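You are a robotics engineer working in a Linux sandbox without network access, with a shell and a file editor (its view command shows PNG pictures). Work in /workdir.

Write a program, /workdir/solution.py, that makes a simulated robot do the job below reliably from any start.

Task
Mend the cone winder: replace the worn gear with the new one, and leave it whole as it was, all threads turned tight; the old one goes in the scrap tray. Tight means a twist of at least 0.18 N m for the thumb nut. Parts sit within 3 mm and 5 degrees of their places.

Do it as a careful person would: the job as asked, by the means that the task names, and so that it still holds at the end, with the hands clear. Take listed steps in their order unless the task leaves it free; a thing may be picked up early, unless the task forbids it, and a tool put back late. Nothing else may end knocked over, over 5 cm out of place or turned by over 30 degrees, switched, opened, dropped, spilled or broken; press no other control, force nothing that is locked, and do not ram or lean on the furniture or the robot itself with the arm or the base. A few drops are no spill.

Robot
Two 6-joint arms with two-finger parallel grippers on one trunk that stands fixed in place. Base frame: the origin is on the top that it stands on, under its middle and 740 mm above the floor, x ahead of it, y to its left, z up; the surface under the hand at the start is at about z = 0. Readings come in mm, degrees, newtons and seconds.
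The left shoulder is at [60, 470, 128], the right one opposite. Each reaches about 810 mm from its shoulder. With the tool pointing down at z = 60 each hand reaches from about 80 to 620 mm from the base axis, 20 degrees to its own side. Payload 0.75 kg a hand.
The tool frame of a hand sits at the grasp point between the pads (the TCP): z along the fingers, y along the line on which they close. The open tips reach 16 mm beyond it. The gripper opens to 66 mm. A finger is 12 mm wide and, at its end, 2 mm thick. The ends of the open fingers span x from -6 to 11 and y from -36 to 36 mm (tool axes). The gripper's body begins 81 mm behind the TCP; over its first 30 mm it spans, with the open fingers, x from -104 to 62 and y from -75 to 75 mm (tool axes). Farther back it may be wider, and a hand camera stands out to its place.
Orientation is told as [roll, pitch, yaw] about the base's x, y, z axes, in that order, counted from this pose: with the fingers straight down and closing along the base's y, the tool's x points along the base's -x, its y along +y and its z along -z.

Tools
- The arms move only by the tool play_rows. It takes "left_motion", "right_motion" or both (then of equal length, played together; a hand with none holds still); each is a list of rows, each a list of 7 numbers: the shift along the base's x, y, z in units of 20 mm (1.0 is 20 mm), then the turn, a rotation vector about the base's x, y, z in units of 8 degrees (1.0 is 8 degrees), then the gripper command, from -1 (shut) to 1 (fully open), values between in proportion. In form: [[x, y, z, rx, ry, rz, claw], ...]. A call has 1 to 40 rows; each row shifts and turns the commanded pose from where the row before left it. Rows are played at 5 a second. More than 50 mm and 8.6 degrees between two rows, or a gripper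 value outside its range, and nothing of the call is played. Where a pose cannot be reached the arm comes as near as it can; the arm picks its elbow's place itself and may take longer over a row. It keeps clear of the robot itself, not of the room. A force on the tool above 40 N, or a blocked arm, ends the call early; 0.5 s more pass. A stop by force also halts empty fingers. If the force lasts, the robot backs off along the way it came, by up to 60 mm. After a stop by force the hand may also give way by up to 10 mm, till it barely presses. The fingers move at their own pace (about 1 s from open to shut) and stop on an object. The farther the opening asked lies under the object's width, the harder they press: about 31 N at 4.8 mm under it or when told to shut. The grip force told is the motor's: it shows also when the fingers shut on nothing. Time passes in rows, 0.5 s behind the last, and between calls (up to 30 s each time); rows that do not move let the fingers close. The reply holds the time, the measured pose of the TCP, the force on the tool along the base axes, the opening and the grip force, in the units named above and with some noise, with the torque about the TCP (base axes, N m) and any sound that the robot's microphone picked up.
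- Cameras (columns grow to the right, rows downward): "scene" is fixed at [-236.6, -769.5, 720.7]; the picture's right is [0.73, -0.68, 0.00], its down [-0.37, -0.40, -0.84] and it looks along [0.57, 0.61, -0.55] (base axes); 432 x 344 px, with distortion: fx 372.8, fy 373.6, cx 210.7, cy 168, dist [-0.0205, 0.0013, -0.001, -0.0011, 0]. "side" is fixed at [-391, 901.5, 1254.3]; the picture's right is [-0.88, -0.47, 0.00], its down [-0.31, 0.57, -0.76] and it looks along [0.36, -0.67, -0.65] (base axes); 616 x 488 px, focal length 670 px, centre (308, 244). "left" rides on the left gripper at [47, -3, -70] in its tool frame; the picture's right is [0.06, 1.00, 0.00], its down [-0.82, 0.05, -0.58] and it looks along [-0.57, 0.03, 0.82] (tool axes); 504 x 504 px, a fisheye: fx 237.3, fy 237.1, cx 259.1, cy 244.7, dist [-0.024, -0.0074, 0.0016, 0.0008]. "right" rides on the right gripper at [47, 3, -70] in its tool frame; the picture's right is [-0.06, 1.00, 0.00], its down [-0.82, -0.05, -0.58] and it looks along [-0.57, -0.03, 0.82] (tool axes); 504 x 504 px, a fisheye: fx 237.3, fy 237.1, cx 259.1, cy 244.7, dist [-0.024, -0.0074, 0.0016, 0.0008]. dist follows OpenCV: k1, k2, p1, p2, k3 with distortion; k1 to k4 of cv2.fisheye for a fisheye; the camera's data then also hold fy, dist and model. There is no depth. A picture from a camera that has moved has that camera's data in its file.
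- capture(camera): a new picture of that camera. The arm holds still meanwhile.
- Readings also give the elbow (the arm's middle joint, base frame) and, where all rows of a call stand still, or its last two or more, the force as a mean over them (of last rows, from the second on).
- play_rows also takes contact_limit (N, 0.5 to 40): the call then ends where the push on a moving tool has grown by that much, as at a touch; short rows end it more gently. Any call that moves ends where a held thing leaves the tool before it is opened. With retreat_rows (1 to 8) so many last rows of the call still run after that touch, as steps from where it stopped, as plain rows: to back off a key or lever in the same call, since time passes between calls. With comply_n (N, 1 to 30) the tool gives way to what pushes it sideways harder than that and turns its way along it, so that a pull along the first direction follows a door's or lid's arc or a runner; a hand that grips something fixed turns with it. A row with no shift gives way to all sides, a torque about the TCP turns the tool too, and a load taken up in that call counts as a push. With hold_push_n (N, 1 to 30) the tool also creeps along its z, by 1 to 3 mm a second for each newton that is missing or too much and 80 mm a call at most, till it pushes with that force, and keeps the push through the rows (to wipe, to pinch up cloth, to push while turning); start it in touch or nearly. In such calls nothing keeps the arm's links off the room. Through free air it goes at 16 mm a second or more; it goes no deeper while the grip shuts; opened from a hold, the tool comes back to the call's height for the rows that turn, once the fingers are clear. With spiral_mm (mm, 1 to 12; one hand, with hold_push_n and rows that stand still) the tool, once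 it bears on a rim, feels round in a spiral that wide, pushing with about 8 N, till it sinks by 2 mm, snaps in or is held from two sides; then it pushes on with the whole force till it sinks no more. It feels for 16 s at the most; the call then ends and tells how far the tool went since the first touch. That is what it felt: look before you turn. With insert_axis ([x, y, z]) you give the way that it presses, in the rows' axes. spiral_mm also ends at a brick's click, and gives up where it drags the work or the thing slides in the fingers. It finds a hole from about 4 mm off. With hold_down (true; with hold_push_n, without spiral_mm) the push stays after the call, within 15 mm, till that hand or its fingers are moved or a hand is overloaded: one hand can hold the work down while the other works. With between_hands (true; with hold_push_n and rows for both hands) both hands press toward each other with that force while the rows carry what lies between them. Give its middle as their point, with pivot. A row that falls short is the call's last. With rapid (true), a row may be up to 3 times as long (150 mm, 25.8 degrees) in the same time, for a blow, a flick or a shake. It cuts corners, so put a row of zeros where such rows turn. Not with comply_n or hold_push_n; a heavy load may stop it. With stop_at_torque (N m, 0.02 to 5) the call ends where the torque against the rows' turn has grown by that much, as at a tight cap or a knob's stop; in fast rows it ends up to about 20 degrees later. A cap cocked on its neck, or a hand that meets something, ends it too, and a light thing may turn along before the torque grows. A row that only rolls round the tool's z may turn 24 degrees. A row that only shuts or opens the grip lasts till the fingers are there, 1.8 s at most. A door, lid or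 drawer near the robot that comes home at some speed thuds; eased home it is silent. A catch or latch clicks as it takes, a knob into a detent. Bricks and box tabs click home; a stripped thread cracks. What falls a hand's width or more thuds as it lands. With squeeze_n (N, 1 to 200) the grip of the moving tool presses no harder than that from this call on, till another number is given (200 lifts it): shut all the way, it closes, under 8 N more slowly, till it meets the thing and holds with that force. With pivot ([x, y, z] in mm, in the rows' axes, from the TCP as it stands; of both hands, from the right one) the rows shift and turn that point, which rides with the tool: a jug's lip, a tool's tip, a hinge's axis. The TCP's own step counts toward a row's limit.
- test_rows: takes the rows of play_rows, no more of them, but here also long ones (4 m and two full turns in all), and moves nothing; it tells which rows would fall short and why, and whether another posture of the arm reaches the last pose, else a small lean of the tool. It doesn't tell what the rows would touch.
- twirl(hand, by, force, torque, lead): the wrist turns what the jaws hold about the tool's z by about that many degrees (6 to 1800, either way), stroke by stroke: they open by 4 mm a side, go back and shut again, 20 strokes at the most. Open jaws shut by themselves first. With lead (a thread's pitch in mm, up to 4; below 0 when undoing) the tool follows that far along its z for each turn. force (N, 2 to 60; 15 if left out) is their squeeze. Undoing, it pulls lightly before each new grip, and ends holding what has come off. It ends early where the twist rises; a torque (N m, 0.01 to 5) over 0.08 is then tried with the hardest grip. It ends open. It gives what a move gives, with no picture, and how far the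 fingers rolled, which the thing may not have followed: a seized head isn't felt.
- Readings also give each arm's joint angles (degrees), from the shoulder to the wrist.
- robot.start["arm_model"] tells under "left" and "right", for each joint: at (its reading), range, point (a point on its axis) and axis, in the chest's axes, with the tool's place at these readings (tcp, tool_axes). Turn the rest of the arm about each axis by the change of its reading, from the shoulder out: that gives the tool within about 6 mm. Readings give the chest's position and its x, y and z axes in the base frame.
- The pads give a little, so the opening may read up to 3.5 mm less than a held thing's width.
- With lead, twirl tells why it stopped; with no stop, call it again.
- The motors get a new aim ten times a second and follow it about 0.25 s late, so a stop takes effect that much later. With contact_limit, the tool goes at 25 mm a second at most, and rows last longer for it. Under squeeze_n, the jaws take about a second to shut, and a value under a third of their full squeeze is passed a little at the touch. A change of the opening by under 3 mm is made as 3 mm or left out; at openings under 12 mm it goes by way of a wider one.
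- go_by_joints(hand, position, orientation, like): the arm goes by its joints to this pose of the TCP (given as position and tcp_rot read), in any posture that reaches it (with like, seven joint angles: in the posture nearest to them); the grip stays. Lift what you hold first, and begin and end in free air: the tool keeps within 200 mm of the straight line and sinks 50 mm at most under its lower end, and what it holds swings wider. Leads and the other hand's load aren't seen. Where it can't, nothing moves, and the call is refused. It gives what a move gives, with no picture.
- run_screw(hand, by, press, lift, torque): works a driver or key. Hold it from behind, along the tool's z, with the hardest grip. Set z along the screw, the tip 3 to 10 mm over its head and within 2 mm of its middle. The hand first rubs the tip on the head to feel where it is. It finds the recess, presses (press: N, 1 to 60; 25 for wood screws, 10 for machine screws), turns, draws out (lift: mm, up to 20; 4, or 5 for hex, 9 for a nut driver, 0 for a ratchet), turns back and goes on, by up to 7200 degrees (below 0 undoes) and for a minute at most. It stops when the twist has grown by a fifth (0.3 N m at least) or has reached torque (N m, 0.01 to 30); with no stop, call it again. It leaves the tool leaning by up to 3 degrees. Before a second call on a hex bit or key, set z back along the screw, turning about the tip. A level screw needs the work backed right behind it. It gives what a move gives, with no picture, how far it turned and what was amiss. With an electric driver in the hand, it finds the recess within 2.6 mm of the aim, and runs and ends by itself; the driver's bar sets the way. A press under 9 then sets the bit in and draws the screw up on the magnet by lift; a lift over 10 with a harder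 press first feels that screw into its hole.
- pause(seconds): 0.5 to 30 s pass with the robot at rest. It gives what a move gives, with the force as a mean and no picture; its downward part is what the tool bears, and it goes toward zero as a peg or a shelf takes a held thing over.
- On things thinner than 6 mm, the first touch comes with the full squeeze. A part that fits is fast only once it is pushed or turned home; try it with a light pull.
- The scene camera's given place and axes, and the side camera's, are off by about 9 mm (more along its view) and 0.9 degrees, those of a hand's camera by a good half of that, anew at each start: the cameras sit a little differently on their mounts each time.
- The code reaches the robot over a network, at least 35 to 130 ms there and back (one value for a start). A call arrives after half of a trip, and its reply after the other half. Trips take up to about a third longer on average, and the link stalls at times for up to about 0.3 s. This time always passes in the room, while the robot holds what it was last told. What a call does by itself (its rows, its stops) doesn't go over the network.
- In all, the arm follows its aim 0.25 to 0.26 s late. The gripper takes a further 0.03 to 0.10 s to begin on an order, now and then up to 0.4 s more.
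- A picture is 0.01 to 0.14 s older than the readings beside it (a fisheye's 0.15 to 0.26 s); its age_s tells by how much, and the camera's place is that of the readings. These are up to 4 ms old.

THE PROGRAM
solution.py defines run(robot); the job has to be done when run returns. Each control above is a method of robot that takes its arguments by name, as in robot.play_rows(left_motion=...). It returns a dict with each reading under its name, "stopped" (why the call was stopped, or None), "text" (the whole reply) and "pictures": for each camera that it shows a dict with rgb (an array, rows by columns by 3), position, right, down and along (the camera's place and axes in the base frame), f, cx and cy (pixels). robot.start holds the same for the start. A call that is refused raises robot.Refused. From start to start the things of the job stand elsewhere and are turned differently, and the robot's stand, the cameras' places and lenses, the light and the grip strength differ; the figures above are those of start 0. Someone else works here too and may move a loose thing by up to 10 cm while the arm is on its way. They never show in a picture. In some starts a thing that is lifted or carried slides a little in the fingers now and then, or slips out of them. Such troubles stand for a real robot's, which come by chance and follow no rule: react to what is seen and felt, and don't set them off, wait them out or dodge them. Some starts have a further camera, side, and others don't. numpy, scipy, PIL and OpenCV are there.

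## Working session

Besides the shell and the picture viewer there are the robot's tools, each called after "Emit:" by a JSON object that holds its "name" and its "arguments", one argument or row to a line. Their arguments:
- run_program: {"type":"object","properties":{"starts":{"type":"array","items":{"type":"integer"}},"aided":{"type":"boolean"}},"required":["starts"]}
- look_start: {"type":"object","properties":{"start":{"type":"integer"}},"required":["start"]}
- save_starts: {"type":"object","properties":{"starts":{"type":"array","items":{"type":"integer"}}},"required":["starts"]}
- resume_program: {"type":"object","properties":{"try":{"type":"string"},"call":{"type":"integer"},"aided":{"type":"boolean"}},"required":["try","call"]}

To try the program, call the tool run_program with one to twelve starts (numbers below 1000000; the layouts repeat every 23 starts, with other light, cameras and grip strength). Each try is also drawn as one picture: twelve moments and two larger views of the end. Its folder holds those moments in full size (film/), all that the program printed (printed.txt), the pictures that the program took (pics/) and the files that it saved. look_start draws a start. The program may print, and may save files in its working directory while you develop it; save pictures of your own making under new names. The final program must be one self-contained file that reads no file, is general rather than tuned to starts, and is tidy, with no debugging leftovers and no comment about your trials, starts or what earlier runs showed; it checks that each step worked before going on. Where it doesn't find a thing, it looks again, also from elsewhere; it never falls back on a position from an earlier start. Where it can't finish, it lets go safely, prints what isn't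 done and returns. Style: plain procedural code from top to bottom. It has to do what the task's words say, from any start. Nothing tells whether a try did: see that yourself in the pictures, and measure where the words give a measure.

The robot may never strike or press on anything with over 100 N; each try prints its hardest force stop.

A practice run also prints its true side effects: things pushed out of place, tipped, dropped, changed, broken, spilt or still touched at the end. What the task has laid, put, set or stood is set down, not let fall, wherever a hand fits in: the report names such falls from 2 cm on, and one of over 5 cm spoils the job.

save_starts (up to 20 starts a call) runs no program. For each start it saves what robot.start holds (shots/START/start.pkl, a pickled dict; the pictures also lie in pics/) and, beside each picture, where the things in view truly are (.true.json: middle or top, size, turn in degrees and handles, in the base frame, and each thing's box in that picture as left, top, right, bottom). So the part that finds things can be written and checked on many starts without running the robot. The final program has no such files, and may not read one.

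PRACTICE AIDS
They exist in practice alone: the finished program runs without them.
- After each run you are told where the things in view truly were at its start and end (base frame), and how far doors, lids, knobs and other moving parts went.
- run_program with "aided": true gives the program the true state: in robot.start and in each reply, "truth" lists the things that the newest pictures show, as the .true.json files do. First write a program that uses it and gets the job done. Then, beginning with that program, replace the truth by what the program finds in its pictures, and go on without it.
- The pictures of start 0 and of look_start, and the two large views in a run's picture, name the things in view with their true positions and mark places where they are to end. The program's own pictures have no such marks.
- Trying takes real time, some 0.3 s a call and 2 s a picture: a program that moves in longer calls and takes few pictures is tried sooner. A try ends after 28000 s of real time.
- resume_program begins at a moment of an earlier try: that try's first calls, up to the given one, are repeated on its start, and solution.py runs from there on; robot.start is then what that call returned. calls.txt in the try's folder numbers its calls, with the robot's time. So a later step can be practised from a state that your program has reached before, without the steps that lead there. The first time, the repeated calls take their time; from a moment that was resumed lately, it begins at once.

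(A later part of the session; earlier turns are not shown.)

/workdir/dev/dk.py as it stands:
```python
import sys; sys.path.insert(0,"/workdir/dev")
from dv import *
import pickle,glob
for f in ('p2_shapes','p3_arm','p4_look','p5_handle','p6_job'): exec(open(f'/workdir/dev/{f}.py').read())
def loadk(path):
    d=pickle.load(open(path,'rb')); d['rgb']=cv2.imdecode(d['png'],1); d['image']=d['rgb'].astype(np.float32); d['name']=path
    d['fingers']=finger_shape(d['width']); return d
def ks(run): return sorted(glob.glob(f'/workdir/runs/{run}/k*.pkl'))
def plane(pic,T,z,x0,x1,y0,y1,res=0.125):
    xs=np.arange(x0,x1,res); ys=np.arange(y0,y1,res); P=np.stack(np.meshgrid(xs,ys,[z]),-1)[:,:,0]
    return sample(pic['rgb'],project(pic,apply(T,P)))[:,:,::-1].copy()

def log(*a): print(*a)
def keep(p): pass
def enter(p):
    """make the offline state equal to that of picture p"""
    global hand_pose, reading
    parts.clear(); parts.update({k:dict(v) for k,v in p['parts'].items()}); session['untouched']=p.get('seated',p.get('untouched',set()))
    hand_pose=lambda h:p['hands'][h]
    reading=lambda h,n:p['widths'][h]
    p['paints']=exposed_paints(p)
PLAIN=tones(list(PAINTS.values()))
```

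```bash
cd /workdir; mkdir -p dev/old/ctx14b; cp dev/p?_*.py dev/old/ctx14b/; for s in 660 671 661; do echo == $s; grep -n "DROP crank\|TRUE winder crank" runs/073_start$s/log.txt; done; ls runs/073_start671/k* | sed -n '19,30p'; ls runs/073_start660/k1[1-4]* | head -8;  ls runs/073_start661/k0[2-9]* | head -8; cat dev/e21.py
```

```text
== 660
77:[189] DROP crank [  2.4   86.6  122.54]
78:[191] TRUE winder crank [263.0, 124.0, 90.0] -96.0 34
541:[1134] DROP crank [ -4.64 207.08 107.57]
542:[1137] TRUE winder crank [342.0, 239.0, 25.0] -150.0 147
== 671
88:[215] DROP crank [ -4.8  208.97 137.35]
89:[218] TRUE winder crank [343.0, 186.0, 26.0] 160.0 146
== 661
1831:[1160] DROP crank [  1.72  84.11 137.91]
1832:[1163] TRUE winder crank [259.0, 114.0, 91.0] -97.0 38
2388:[2256] TRUE winder crank [255.0, 99.0, 114.0] -90.0 2
2398:[2265] TRUE winder crank [255.0, 99.0, 96.0] -90.0 0
runs/073_start671/k0191.5_18.pkl
runs/073_start671/k0241.7_19.pkl
runs/073_start671/k0245.0_20.pkl
runs/073_start671/k0249.9_21.pkl
runs/073_start671/k0254.4_22.pkl
runs/073_start671/k0261.8_23.pkl
runs/073_start671/k0265.3_24.pkl
runs/073_start671/k0268.8_25.pkl
runs/073_start671/k0272.7_26.pkl
runs/073_start671/k0275.4_27.pkl
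runs/073_start671/k0278.7_28.pkl
runs/073_start671/k0282.2_29.pkl
runs/073_start660/k1104.7_89.pkl
runs/073_start660/k1115.5_90.pkl
runs/073_start660/k1123.0_91.pkl
runs/073_start660/k1125.2_92.pkl
runs/073_start660/k1132.0_93.pkl
runs/073_start660/k1151.6_94.pkl
runs/073_start660/k1155.0_95.pkl
runs/073_start660/k1159.1_96.pkl
runs/073_start661/k0205.6_19.pkl
runs/073_start661/k0211.3_20.pkl
runs/073_start661/k0217.5_21.pkl
runs/073_start661/k0221.9_22.pkl
runs/073_start661/k0228.9_23.pkl
runs/073_start661/k0233.5_24.pkl
runs/073_start661/k0238.0_25.pkl
runs/073_start661/k0242.1_26.pkl
from dk import *
run=sys.argv[1]; sel=[int(a) for a in sys.argv[2].split(',')]
K=ks(run); K={int(k.split('_')[-1][:-4]):k for k in K}
ims=[loadk(K[i])['rgb'][:,:,::-1] for i in sel]
cols=int(sys.argv[3])
while len(ims)%cols: ims.append(ims[0]*0)
cv2.imwrite('/workdir/v/a1.png',np.vstack([np.hstack(ims[i:i+cols]) for i in range(0,len(ims),cols)]))
```

```bash
cd /workdir; ls; ls dev | head -100; wc -l dev/p*.py
```

```text
dev
pics
runs
shots
solution.py
start0
v
b5.py
b6.py
b7.py
ba.py
bdrop.py
bedge.py
blind.py
crop.py
dk.py
drop.py
dv.py
e1.py
e10.py
e11.py
e12.py
e13.py
e14.py
e15.py
e16.py
e17.py
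e18.py
e19.py
e2.py
e20.py
e21.py
e22.py
e23.py
e24.py
e25.py
e26.py
e27.py
e28.py
e29.py
e3.py
e30.py
e31.py
e32.py
e33.py
e34.py
e35.py
e36.py
e37.py
e38.py
e39.py
e4.py
e40.py
e41.py
e42.py
e43.py
e44.py
e45.py
e5.py
e6.py
e7.py
e8.py
e9.py
final.py
fitfing.py
fitworld.py
gearcases.pkl
geo.py
held.py
hooks.py
kin.py
lg.sh
lib0.py
lost.py
m3.py
mk.sh
mont.py
mounts.pkl
old
p1_vision.py
p2_shapes.py
p3_arm.py
p4_look.py
p5_handle.py
p6_job.py
sag.py
showk.py
stiff.py
tq.py
tr.py
v_a.py
v_b.py
v_old.py
wig.py
world.pkl
x_common.py
  322 dev/p1_vision.py
  108 dev/p2_shapes.py
  316 dev/p3_arm.py
  499 dev/p4_look.py
  468 dev/p5_handle.py
  322 dev/p6_job.py
 2035 total
```

```bash
cd /workdir; cat dev/p5_handle.py
```

```text
# ---------------------------------------------------------------- moving among the things

TIP = np.array([3.6, 0, 16.0])  # the middle of the fingertips in the tool's frame
BODY = np.concatenate([s["corners"] for s in finger_shape(66)[-2:]])
SHOVED = 1.5  # by how many mm the winder may have slid on the board when it was touched
USUAL_YAW = {"left": 90.0, "right": -80.0}
SIDE = {"left": 1, "right": -1}
LOOKOUTS = [(-20, 210), (20, 330), (130, 150), (-110, 90), (100, 0), (-110, 330)]  # views that cover a hand's side


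def tips(place, yaw, pitch=0.0):
    """The pose of a hand whose fingertips are at this place."""
    return down(place, yaw, pitch) @ pose(-TIP)


def separation(one, two, least):
    """How far apart two things are at least, if that is less than least. Each is given by its solids and its pose."""
    T = inv(one[1]) @ two[1]
    back, middles, radii = inv(T), apply(T, [b["middle"] for b in two[0]]), np.array([b["radius"] for b in two[0]])
    for a in one[0]:
        for number in np.flatnonzero(np.linalg.norm(middles - a["middle"], axis=1) - radii - a["radius"] < least):
            b = two[0][number]
            apart = [((apply(M, far["corners"]) @ near["normals"].T).min(0) - near["offsets"]).max()
                     for near, far, M in ((a, b, T), (b, a, back))]
            least = min(least, max(apart))
    return least


def is_clear(hand, poses, margin, width=None, leave_out=None):
    """Whether the hand, with what it holds, keeps this far from everything else at all these poses."""
    own = [(finger_shape(width or float(reading(hand, "width"))), np.eye(4))]
    own += [(SHAPES[name], part["pose"]) for name, part in parts.items() if part["on"] == hand]
    things = [(SHAPES[name], frame_of(name))
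              for name in parts if name not in ("board", leave_out) and place_of(name) != hand]
    things += [(SURROUNDINGS, np.eye(4)), (TRUNK, arms[hand]["frame"])]
    things += [(finger_shape(float(reading(other(hand), "width"))), hand_pose(other(hand)))]
    return all(separation((solids, T @ local), thing, margin) >= margin
               for T in poses for solids, local in own for thing in things)


def within_reach(hand, *poses):
    return all(posture(hand, T) is not None for T in poses)


def route(hand, start, goal):
    """Poses that lead to a goal: straight up or down, across at a height that is clear and within reach, and to the goal."""
    low, level = sorted((start[2, 3], goal[2, 3]))
    for margin in (14, 7, 2):
        for height in [*np.arange(level, 280, 10), *np.arange(level - 10, low, -10), low]:
            ends = [raised(T, height - T[2, 3]) for T in (start, goal)]
            corners = [T for T, end in zip(ends, (start, goal)) if abs(height - end[2, 3]) > 1]
            spare = [raised(T, 5) for T in corners]
            if is_clear(hand, ends, margin) and within_reach(hand, *spare) and is_clear(hand, line(hand, *ends, 18), margin):
                log("route", hand, start[:3, 3].round(), goal[:3, 3].round(), round(yaw_of(goal)), "at", round(height), margin)
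                return [*corners, goal]
    return None


def detour(hand, start, goal):
    """A route by way of a stop over the hand's own side."""
    for x, y in ((130, 190), (20, 230), (-90, 190), (60, 120)):
        for T in (start, goal):
            stop = moved(T, (x, SIDE[hand] * y, 170) - T[:3, 3])
            onward = within_reach(hand, stop) and route(hand, stop, goal)
            there = onward and route(hand, start, stop)
            if there:
                return there + onward
    return None


def travel(hand, goal):
    """Goes to a pose through free air."""
    way = route(hand, hand_pose(hand), goal) or detour(hand, hand_pose(hand), goal)
    if not way:
        raise Mishap(f"the {hand} hand has no clear way")
    go(hand, *way)
    if arms[hand]["rows"] > 400:  # the commanded pose strays a little with every row, and more at a stop
        swing(hand, goal)


def stand_aside(hand):
    goal = down((20, SIDE[hand] * 230, 195), USUAL_YAW[hand] / 2)
    if size(gap(hand_pose(hand), goal)) > 25:
        travel(hand, goal)


def lower(hand, goal, speed=4.0, **options):
    """Moves the hand straight to a pose, giving way to what it meets. Returns how far above it the hand stays."""
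    stopped = follow(hand, line(hand, hand_pose(hand), goal, speed), free=False, **options)
    if stopped:
        raise Mishap(f"the {hand} arm was stopped ({stopped})")
    return hand_pose(hand)[2, 3] - goal[2, 3]


def touch_down(hand, goal):
    """Lowers the hand till it, or what it holds, bears on what is expected at this pose."""
    return any(lower(hand, raised(goal, -depth)) > 1.5 for depth in (2, 5, 8, 11))


def view_of(hand, place, turn, heights):
    """A pose within reach from which the hand's camera looks down on a place, or on one as near to it as it can."""
    shoulder = apply(arms[hand]["frame"], arms[hand]["points"][1])
    for share in np.arange(0, 0.4, 0.06):
        for height in heights:
            for more in (0, 45, -45, 90, -90, 180):
                above = np.r_[place + share * (shoulder[:2] - place), height]
                view = down(above, USUAL_YAW[hand] + turn + more) @ pose((-35, 0, 0))
                if within_reach(hand, view, raised(view, 25)) and is_clear(hand, [view], 15):
                    return view
    return None


def reach_view(hand, view):
    try:
        travel(hand, view)
    except Mishap as trouble:
        check_hold(hand)
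        print(f"Looking from elsewhere, as {trouble}")
        return False
    return True


def scout(hand, name, turn, heights):
    """Looks for a part: where it was last, around there, and then all over the hand's side. Returns whether it was found.

    What is like the part from afar is looked at again from straight above.
    """
    last = middle_of(name, frame_of(name))[:2] if name in parts else session["last seen"].get(name)
    places = [] if last is None else [last + shift for shift in ((0, 0), (-70, 70), (70, -70), (70, 70), (-70, -70))]
    places += [np.array([x, SIDE[hand] * y]) for x, y in LOOKOUTS]
    hints = []
    while places:
        place = places.pop(0)
        visits = sum(size(hint - place) < 30 for hint in hints[:-1])
        view = view_of(hand, place, -SIDE[hand] * (turn + 50 * visits), heights)
        if view is None or not reach_view(hand, view):
            continue
        pic = look(hand)
        if name in parts and confirm(pic, name):
            return True
        found = search(pic, name, place)
        if found:
            sure, holder, T = found
            hint = middle_of(name, T)[:2]
            if sure:
                note(name, holder, T)
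                if holder == "base" or size(hint - place) < 45:
                    return True
            if sum(size(hint - earlier) < 30 for earlier in hints) < 3 and (sure or len(hints) < 9):
                hints.append(hint)
                places.insert(0, hint)
    return False


def locate(hand, name):
    """Looks for a part, and once more from another side and height, since glare can hide it."""
    low = max(130, 100 + np.ptp(CORNERS[name][:, 2])) if name not in parts else 130  # a lost part may stand on the winder
    near, far = (low, low + 25, low + 50), (low + 60, low + 30, 130)
    first, second = (far, near) if name == "bridge" else (near, far)
    if not load_of(hand):
        set_opening(hand, 66)
    return scout(hand, name, 0, first) or scout(hand, name, 80, second)


# ---------------------------------------------------------------- taking and putting the parts

# A grip: the point between the pads in the part's frame, how far the fingertips go past it, the opening before and
# while it is held, the yaws of the hand (None for any), the least and the most that it may lean from the part's axis,
# and by how much all that is rolled round the part's y.
Grip = namedtuple("Grip", "centre depth opening width yaws leans rolled", defaults=[0])
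GEAR_GRIPS = [Grip((0, 0, 17), 6, 44, 20.7, None, (0, 50)), Grip((0, 0, 4), 4, 66, 61.5, None, (60, 180))]
GRIPS = {  # the first grip is the one for fitting the part, the others serve to stand it up or to get it out of a corner
    "worn gear": GEAR_GRIPS, "new gear": GEAR_GRIPS,
    "bridge": [Grip((0, 22, 6.5), 4, 44, 29.4, (90, -90), (0, 60)),
               *[Grip((10 * side, 22, 5), 5, 26, 9.4, (90, -90), (0, 60), 90 * side) for side in (1, -1)]],
    "nut": [Grip((0, 0, 10), 6, 44, 25.7, None, (0, 180))],
    "head": [Grip((0, 0, 14.5), 5, 56, 34.8, None, (0, 120)), Grip((0, 0, 48), 4, 40, 28.0, None, (50, 120))],
    "crank": [Grip((0, 0, 12), 5, 44, 25.0, (90, -90), (0, 60)), Grip((0, 38.1, 41), 4, 36, 15.5, (0, 180), (30, 120)),
              Grip((0, 38.1, 41), 4, 30, 15.5, None, (0, 90)),
              *[Grip((0, 0, 12.7), 2, 38, 24.8, (90, -90), (0, 50), rolled) for rolled in (90, -90)]],
}
MOST_LEAN = {"worn gear": 30, "new gear": 14, "bridge": 14, "nut": 4, "head": 20, "crank": 24}  # in the fingers, for fitting
HAND_FOR = {"worn gear": "right", "new gear": "right", "bridge": "left", "nut": "left", "head": "right", "crank": "left"}
PARKING = {"worn gear": (-10, -180), "new gear": (-10, -180), "bridge": (130, 120), "nut": (70, 215), "head": (100, -160),
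           "crank": (-10, 205)}


def holding(grip, yaw, pitch=0.0):
    """The pose, in a part's frame, of a hand that has this grip on it."""
    return pose(grip.centre, grip.rolled * Y) @ tips((0, 0, 0), yaw, pitch) @ pose(grip.depth * Z)


def choose_grip(hand, name):
    """A grip and the hand's pose for it in the part's frame: as upright as may be, within reach and clear of other things."""
    T, choices = frame_of(name), []
    fingertips, floor = [TIP + (x, y, 0) for x in (-5, 5) for y in (-15, 15)], max(lowest(T, CORNERS[name]), 0.6)
    for number, grip in enumerate(GRIPS[name]):
        lean = np.degrees(np.arctan2(T[2, 1], T[2, 0])) if angle_between(T[:3, 2], Z) > 20 else USUAL_YAW[hand] - yaw_of(T)
        for yaw in grip.yaws or lean + np.arange(0, 360, 15):
            for pitch in [p for p in range(-175, 181, 5) if grip.leans[0] <= abs(p) <= grip.leans[1]]:
                at = T @ holding(grip, yaw, pitch)
                tilt, slant = angle_between(at[:3, 2], -Z), abs(90 - angle_between(at[:3, 1], Z))
                at = raised(at, max(0, floor + 2 - lowest(at, fingertips)))
                if tilt < 56 and slant < (50 if name == "bridge" else 32) and lowest(at, BODY) > MAT_Z + 7:
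                    cost = max(tilt, abs(pitch)) + 0.5 * slant + 0.1 * abs(wrapped(yaw_of(at) - USUAL_YAW[hand]))
                    choices.append((cost + 100 * (abs(pitch) >= MOST_LEAN[name]) + 200 * number, grip, at))
    choices.sort(key=lambda choice: choice[0])
    shallower = [(cost, grip, raised(at, 3)) for cost, grip, at in choices]
    for margin, tried in ((7, choices[:40]), (2, choices), (0, shallower)):
        for _, grip, at in tried:
            way = [at, raised(at, 15), at @ pose(-20 * Z), at @ pose(-55 * Z)]
            if is_clear(hand, way, margin, grip.opening, name) and within_reach(hand, way[0], way[-1], raised(at, 45)):
                return grip, inv(T) @ at
    return None


def shut(hand, name, grip):
    arms[hand]["grip"] = grip
    found = set_opening(hand, 0)
    status(hand, "shut " + name)
    if place_of(name) == "base":
        session["drift"] = SHOVED
    session["untouched"].discard(name)
    if abs(found - grip.width) > max(1.5, 0.07 * grip.width):
        set_opening(hand, grip.opening)
        lose(name)
        raise Mishap(f"the fingers shut to {found:.0f} mm on the {name}")


def close_on(hand, name, grip, local):
    """Comes down on a part, checking on the way where it is, and shuts the fingers on it."""
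    set_opening(hand, grip.opening)
    travel(hand, frame_of(name) @ local @ pose(-55 * Z))
    for back in (55, 20):
        if back < 55:
            go(hand, frame_of(name) @ local @ pose(-back * Z), speed=14)
        pic, before = look(hand), frame_of(name)
        if place_of(name) == "room":
            if not confirm(pic, name, 0.1):
                raise Mishap(f"the {name} is not where it was")
            spun = turn_of(inv(before) @ frame_of(name))[2]
            local = pose(turn=-spun * Z) @ local if name in ROUND else local
    arrive(hand, frame_of(name) @ local, TIP, across=0.8)
    shut(hand, name, grip)
    T = inv(hand_pose(hand)) @ frame_of(name)
    parts[name] = {"on": hand, "pose": moved(T, -apply(T, grip.centre)[1] * Y)}


def has_dropped(hand):
    """Whether a part that the hand is to hold has left its fingers."""
    return load_of(hand) is not None and reading(hand, "width") < 10


def check_hold(hand):
    if has_dropped(hand):
        raise Mishap(f"the {load_of(hand)} has slipped out of the fingers")


def fit_held(pic, name):
    """Fits a held part where it was in the fingers; failing that, also turned between them and slid a little or far."""
    before = frame_of(name)
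    about = hand_pose(pic["hand"]) @ pose(TIP - 4 * Z)
    spin = 4 if name == "crank" else 0.7  # the fingers do not square up a round hub
    best = refit(pic, name, before, about, (1.5, 0.5, 1.5, 0.7, 2, spin))
    little = [about[:3, :3] @ (x, 0, z) for x in (0, -7, 7) for z in (0, 6)]
    far = [-slide * before[:3, 2] for slide in range(10, int(np.ptp(CORNERS[name][:, 2])) - 15, 4)]
    for slides in (little, far):
        if best[1] < (0.8 if name == "nut" else 0.7) and slides:
            guesses = [about @ pose(turn=tilt * Y) @ inv(about) @ moved(before, slide)
                       for slide in slides for tilt in (0, -9, 9, -20, 20)]
            fits = [refit(pic, name, guess, about, (4, 0.7, 6, 5, 7, spin), (16, 10, 6, 3, 2, 2)) for guess in guesses]
            found = max(fits, key=lambda found: found[1] * min(found[0], 60))
            best = found if found[1] > best[1] + 0.1 else best
    return best


def check_grip(hand, name):
    """Looks how a part sits in the fingers, and where the hand is. Returns whether it is held well enough to be fitted."""
    pic = look(hand)
    check_hold(hand)
    _, share, T = fit_held(pic, name)
    log("grip", name, _, round(share, 2), gap(parts[name]["pose"], inv(hand_pose(hand)) @ T), round(angle_between(T[:3, 2], -hand_pose(hand)[:3, 2])))
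    note(name, hand, T)
    upright = angle_between(parts[name]["pose"][:3, 2], -Z) < MOST_LEAN[name]
    as_meant = hand == HAND_FOR[name] and abs(reading(hand, "width") - GRIPS[name][0].width) < 2.5
    return upright and as_meant and share > 0.35


def carrying(name, T, yaw):
    """The hand's pose that puts the held part at pose T; a round part is turned so that the hand has this yaw."""
    back = inv(parts[name]["pose"])
    return T @ pose(turn=(yaw - yaw_of(T @ back) if name in ROUND else 0) * Z) @ back


def let_go(hand, name, holder):
    """Opens the fingers and draws them back till they are past the part."""
    relax(hand)
    within = TIP[2] - lowest(parts[name]["pose"], CORNERS[name])
    note(name, holder, frame_of(name))
    set_opening(hand, arms[hand]["grip"].opening)
    go(hand, hand_pose(hand) @ pose(-max(35, within + 8) * Z), speed=12)


def set_down(hand, name, goal, into=None):
    """Carries the held part to where the hand has this pose, till it bears."""
    local = parts[name]["pose"]
    travel(hand, raised(goal, 16))
    check_grip(hand, name)
    if into and not confirm(look(hand), into):
        raise Mishap(f"the {into} is not where it was")
    goal = raised(goal, lowest(goal @ local, CORNERS[name]) - lowest(goal @ parts[name]["pose"], CORNERS[name]))
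    if size(gap(local, parts[name]["pose"])[3:]) > 6:
        raise Mishap(f"the {name} has turned in the fingers")
    go(hand, raised(goal, 4), speed=5)
    if into:  # the tray is light and slides when it is pressed on
        lower(hand, raised(goal, -1))
    elif not touch_down(hand, goal):
        raise Mishap(f"the {name} did not come to rest")
    status(hand, "down " + name)


def standing(hand, name):
    """The turn in which to put the held part down: as nearly upright as the hand can lean for over the board."""
    first = arms[hand]["grip"] == GRIPS[name][0]
    upright, back = pose(turn=RESTS[name][0][0] if first else np.zeros(3)), inv(parts[name]["pose"])
    _, across, fingers = (upright @ back)[:3, :3].T
    axis, most = across * np.copysign(1, np.cross(fingers, -Z) @ across), 56
    if arms[hand]["grip"].rolled:
        axis, most = unit(np.cross(fingers, -Z)), 34
    for short in range(0, 180, 3):
        T = pose(turn=short * axis) @ upright
        if lowest(T @ back, BODY) > lowest(T, CORNERS[name]) + 7 and angle_between((T @ back)[:3, 2], -Z) < most:
            return T, first and short < 4
    raise Mishap(f"the {name} cannot be put down as it is held")


def parking_place(hand, name, turn):
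    """The hand's pose that puts the held part, turned so, on a free place of the board which its own hand can reach."""
    back, owner = inv(parts[name]["pose"]), HAND_FOR[name]
    yaws = [yaw_of(hand_pose(hand))] + [USUAL_YAW[hand] + more for more in (0, 90, -90, 180)]
    spins = [yaw - yaw_of(turn @ back) for yaw in yaws] if name != "bridge" else [0, 180, 90, -90]
    places = [np.array([x, y]) for x in range(-50, 191, 15) for y in range(-405, 256, 15)]
    places.sort(key=lambda place: size(place - PARKING[name]))
    for margin, place in [(margin, place) for margin in (20, 8) for place in places]:
        if not within_reach(owner, down((*place, 90), USUAL_YAW[owner])):
            continue
        for spin in spins:
            T = pose(turn=spin * Z) @ turn
            T = moved(T, np.r_[place - middle_of(name, T)[:2], MAT_Z - lowest(T, CORNERS[name])])
            x, y = apply(T, CORNERS[name])[:, :2].T
            goal, on_board = T @ back, x.min() > -68 and x.max() < 198 and y.max() < 272
            free = on_board and is_clear(hand, [raised(goal, 12)], margin, arms[hand]["grip"].opening)
            if free and within_reach(hand, goal, raised(goal, 80)):
                return goal
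    raise Unfinished(f"there is no free place for the {name}")


def park(hand, name):
    """Stands the held part on the board. One that has to settle by itself is looked for afresh."""
    turn, steady = standing(hand, name)
    set_down(hand, name, parking_place(hand, name, turn))
    let_go(hand, name, "room")
    if not steady:
        lose(name)
        locate(hand, name)


def make_way(hand, name):
    """Readies a hand for a part: it puts down any other, and the other hand, if empty, stands aside."""
    if not load_of(other(hand)):
        stand_aside(other(hand))
    if load_of(hand) not in (None, name):
        park(hand, load_of(hand))


def find(name):
    """Finds a part that is lost, with whichever hand's camera."""
    for hand in (HAND_FOR.get(name, "right"), other(HAND_FOR.get(name, "right"))):
        if name not in parts:
            make_way(hand, name)
            locate(hand, name)
    if name not in parts:
        raise Unfinished(f"the {name} was not found")


def lift_clear(hand, name):
    """Lifts the held part off the ground, or slowly and straight off its pin."""
    off, start = off_seat(name, frame_of(name)), hand_pose(hand)
    rise = max(12, ENTRIES[name] + 10 - off[2]) if size(off[:2]) < 6 else 12
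    for height in [height for height in (6, 16, 32) if height < rise - 8] + [rise]:
        lower(hand, raised(start, height))


def take(name):
    """Gets a part into its own hand, or into the other if only that can get at it. Returns the hand."""
    for hand in (HAND_FOR[name], other(HAND_FOR[name])):
        if place_of(name) not in HANDS and (hand == HAND_FOR[name] or name not in parts or choose_grip(hand, name)):
            make_way(hand, name)
            choice = (place_of(name) == "base" or locate(hand, name)) and choose_grip(hand, name)
            if choice:
                close_on(hand, name, *choice)
    if place_of(name) not in HANDS:
        raise Unfinished(f"neither hand can get at the {name}" if name in parts else f"the {name} was not found")
    lift_clear(place_of(name), name)
    return place_of(name)


def fetch(name):
    """Gets a part into its own hand, held well. One that has fallen over, or lies out of reach, is first put down aright."""
    for _ in range(6):
        hand = take(name)
        if check_grip(hand, name):
            return make_way(hand, name)
        park(hand, name)
    raise Unfinished(f"the {name} could not be stood up")


FEELING = [(0, 0)] + [radius * np.array([np.cos(a), np.sin(a)]) for radius in (1.2, 2.4) for a in np.arange(6) * np.pi / 3]


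def height_over_seat(name):
    return (frame_of(name) - SEATS[name])[2, 3]


def seating(name, yaw, height, shift=(0, 0)):
    return carrying(name, moved(frame_of("base") @ SEATS[name], np.r_[shift, height]), yaw)


def thread(name, yaw):
    """Brings the held part's hole over the end of its pin or shaft and a few mm down it."""
    hand, entry = HAND_FOR[name], ENTRIES[name]
    travel(hand, seating(name, yaw, entry + 20))
    if not check_grip(hand, name):
        raise Mishap(f"the {name} has turned in the fingers")
    arrive(hand, seating(name, yaw, entry), parts[name]["pose"][:3, 3], 9, across=1.2, along=2)
    for shift in FEELING:
        if not check_grip(hand, name):
            raise Mishap(f"the {name} has turned in the fingers")
        trim(hand, seating(name, yaw, entry, shift), parts[name]["pose"][:3, 3], 3, about=0.4 if name == "bridge" else 1.5)
        log("over", name, off_seat(name, frame_of(name))); truth(name, "base")
        for _ in range(2):
            if height_over_seat(name) > entry - 2.5:
                sink(hand, height_over_seat(name) - entry + 4)
                log("sunk", name, off_seat(name, frame_of(name)), reading(hand, "force"))
        if height_over_seat(name) < entry - 2:
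            return
        relax(hand)
        sink(hand, -4)
    park(hand, name)
    raise Mishap(f"the {name} did not go onto its pin")


def leave_seated(name):
    """Lets go of a part on the winder and looks whether it sits in its place."""
    hand, session["drift"] = HAND_FOR[name], SHOVED
    let_go(hand, name, "base")
    count, share, T = fit_seated(look(hand), name)
    off = off_seat(name, T)
    log("seated", name, count, round(share, 2), off); truth(name, "base")
    if share < 0.3:
        lose(name)
        raise Mishap(f"the {name} is not seen in its place")
    if convincing(name, count, share) and (size(off[:3]) > 2.6 or size(off[3:]) > 4):
        note(name, "base", T)
        raise Mishap(f"the {name} does not sit in its place")
    parts[name]["pose"] = SEATS[name]
```

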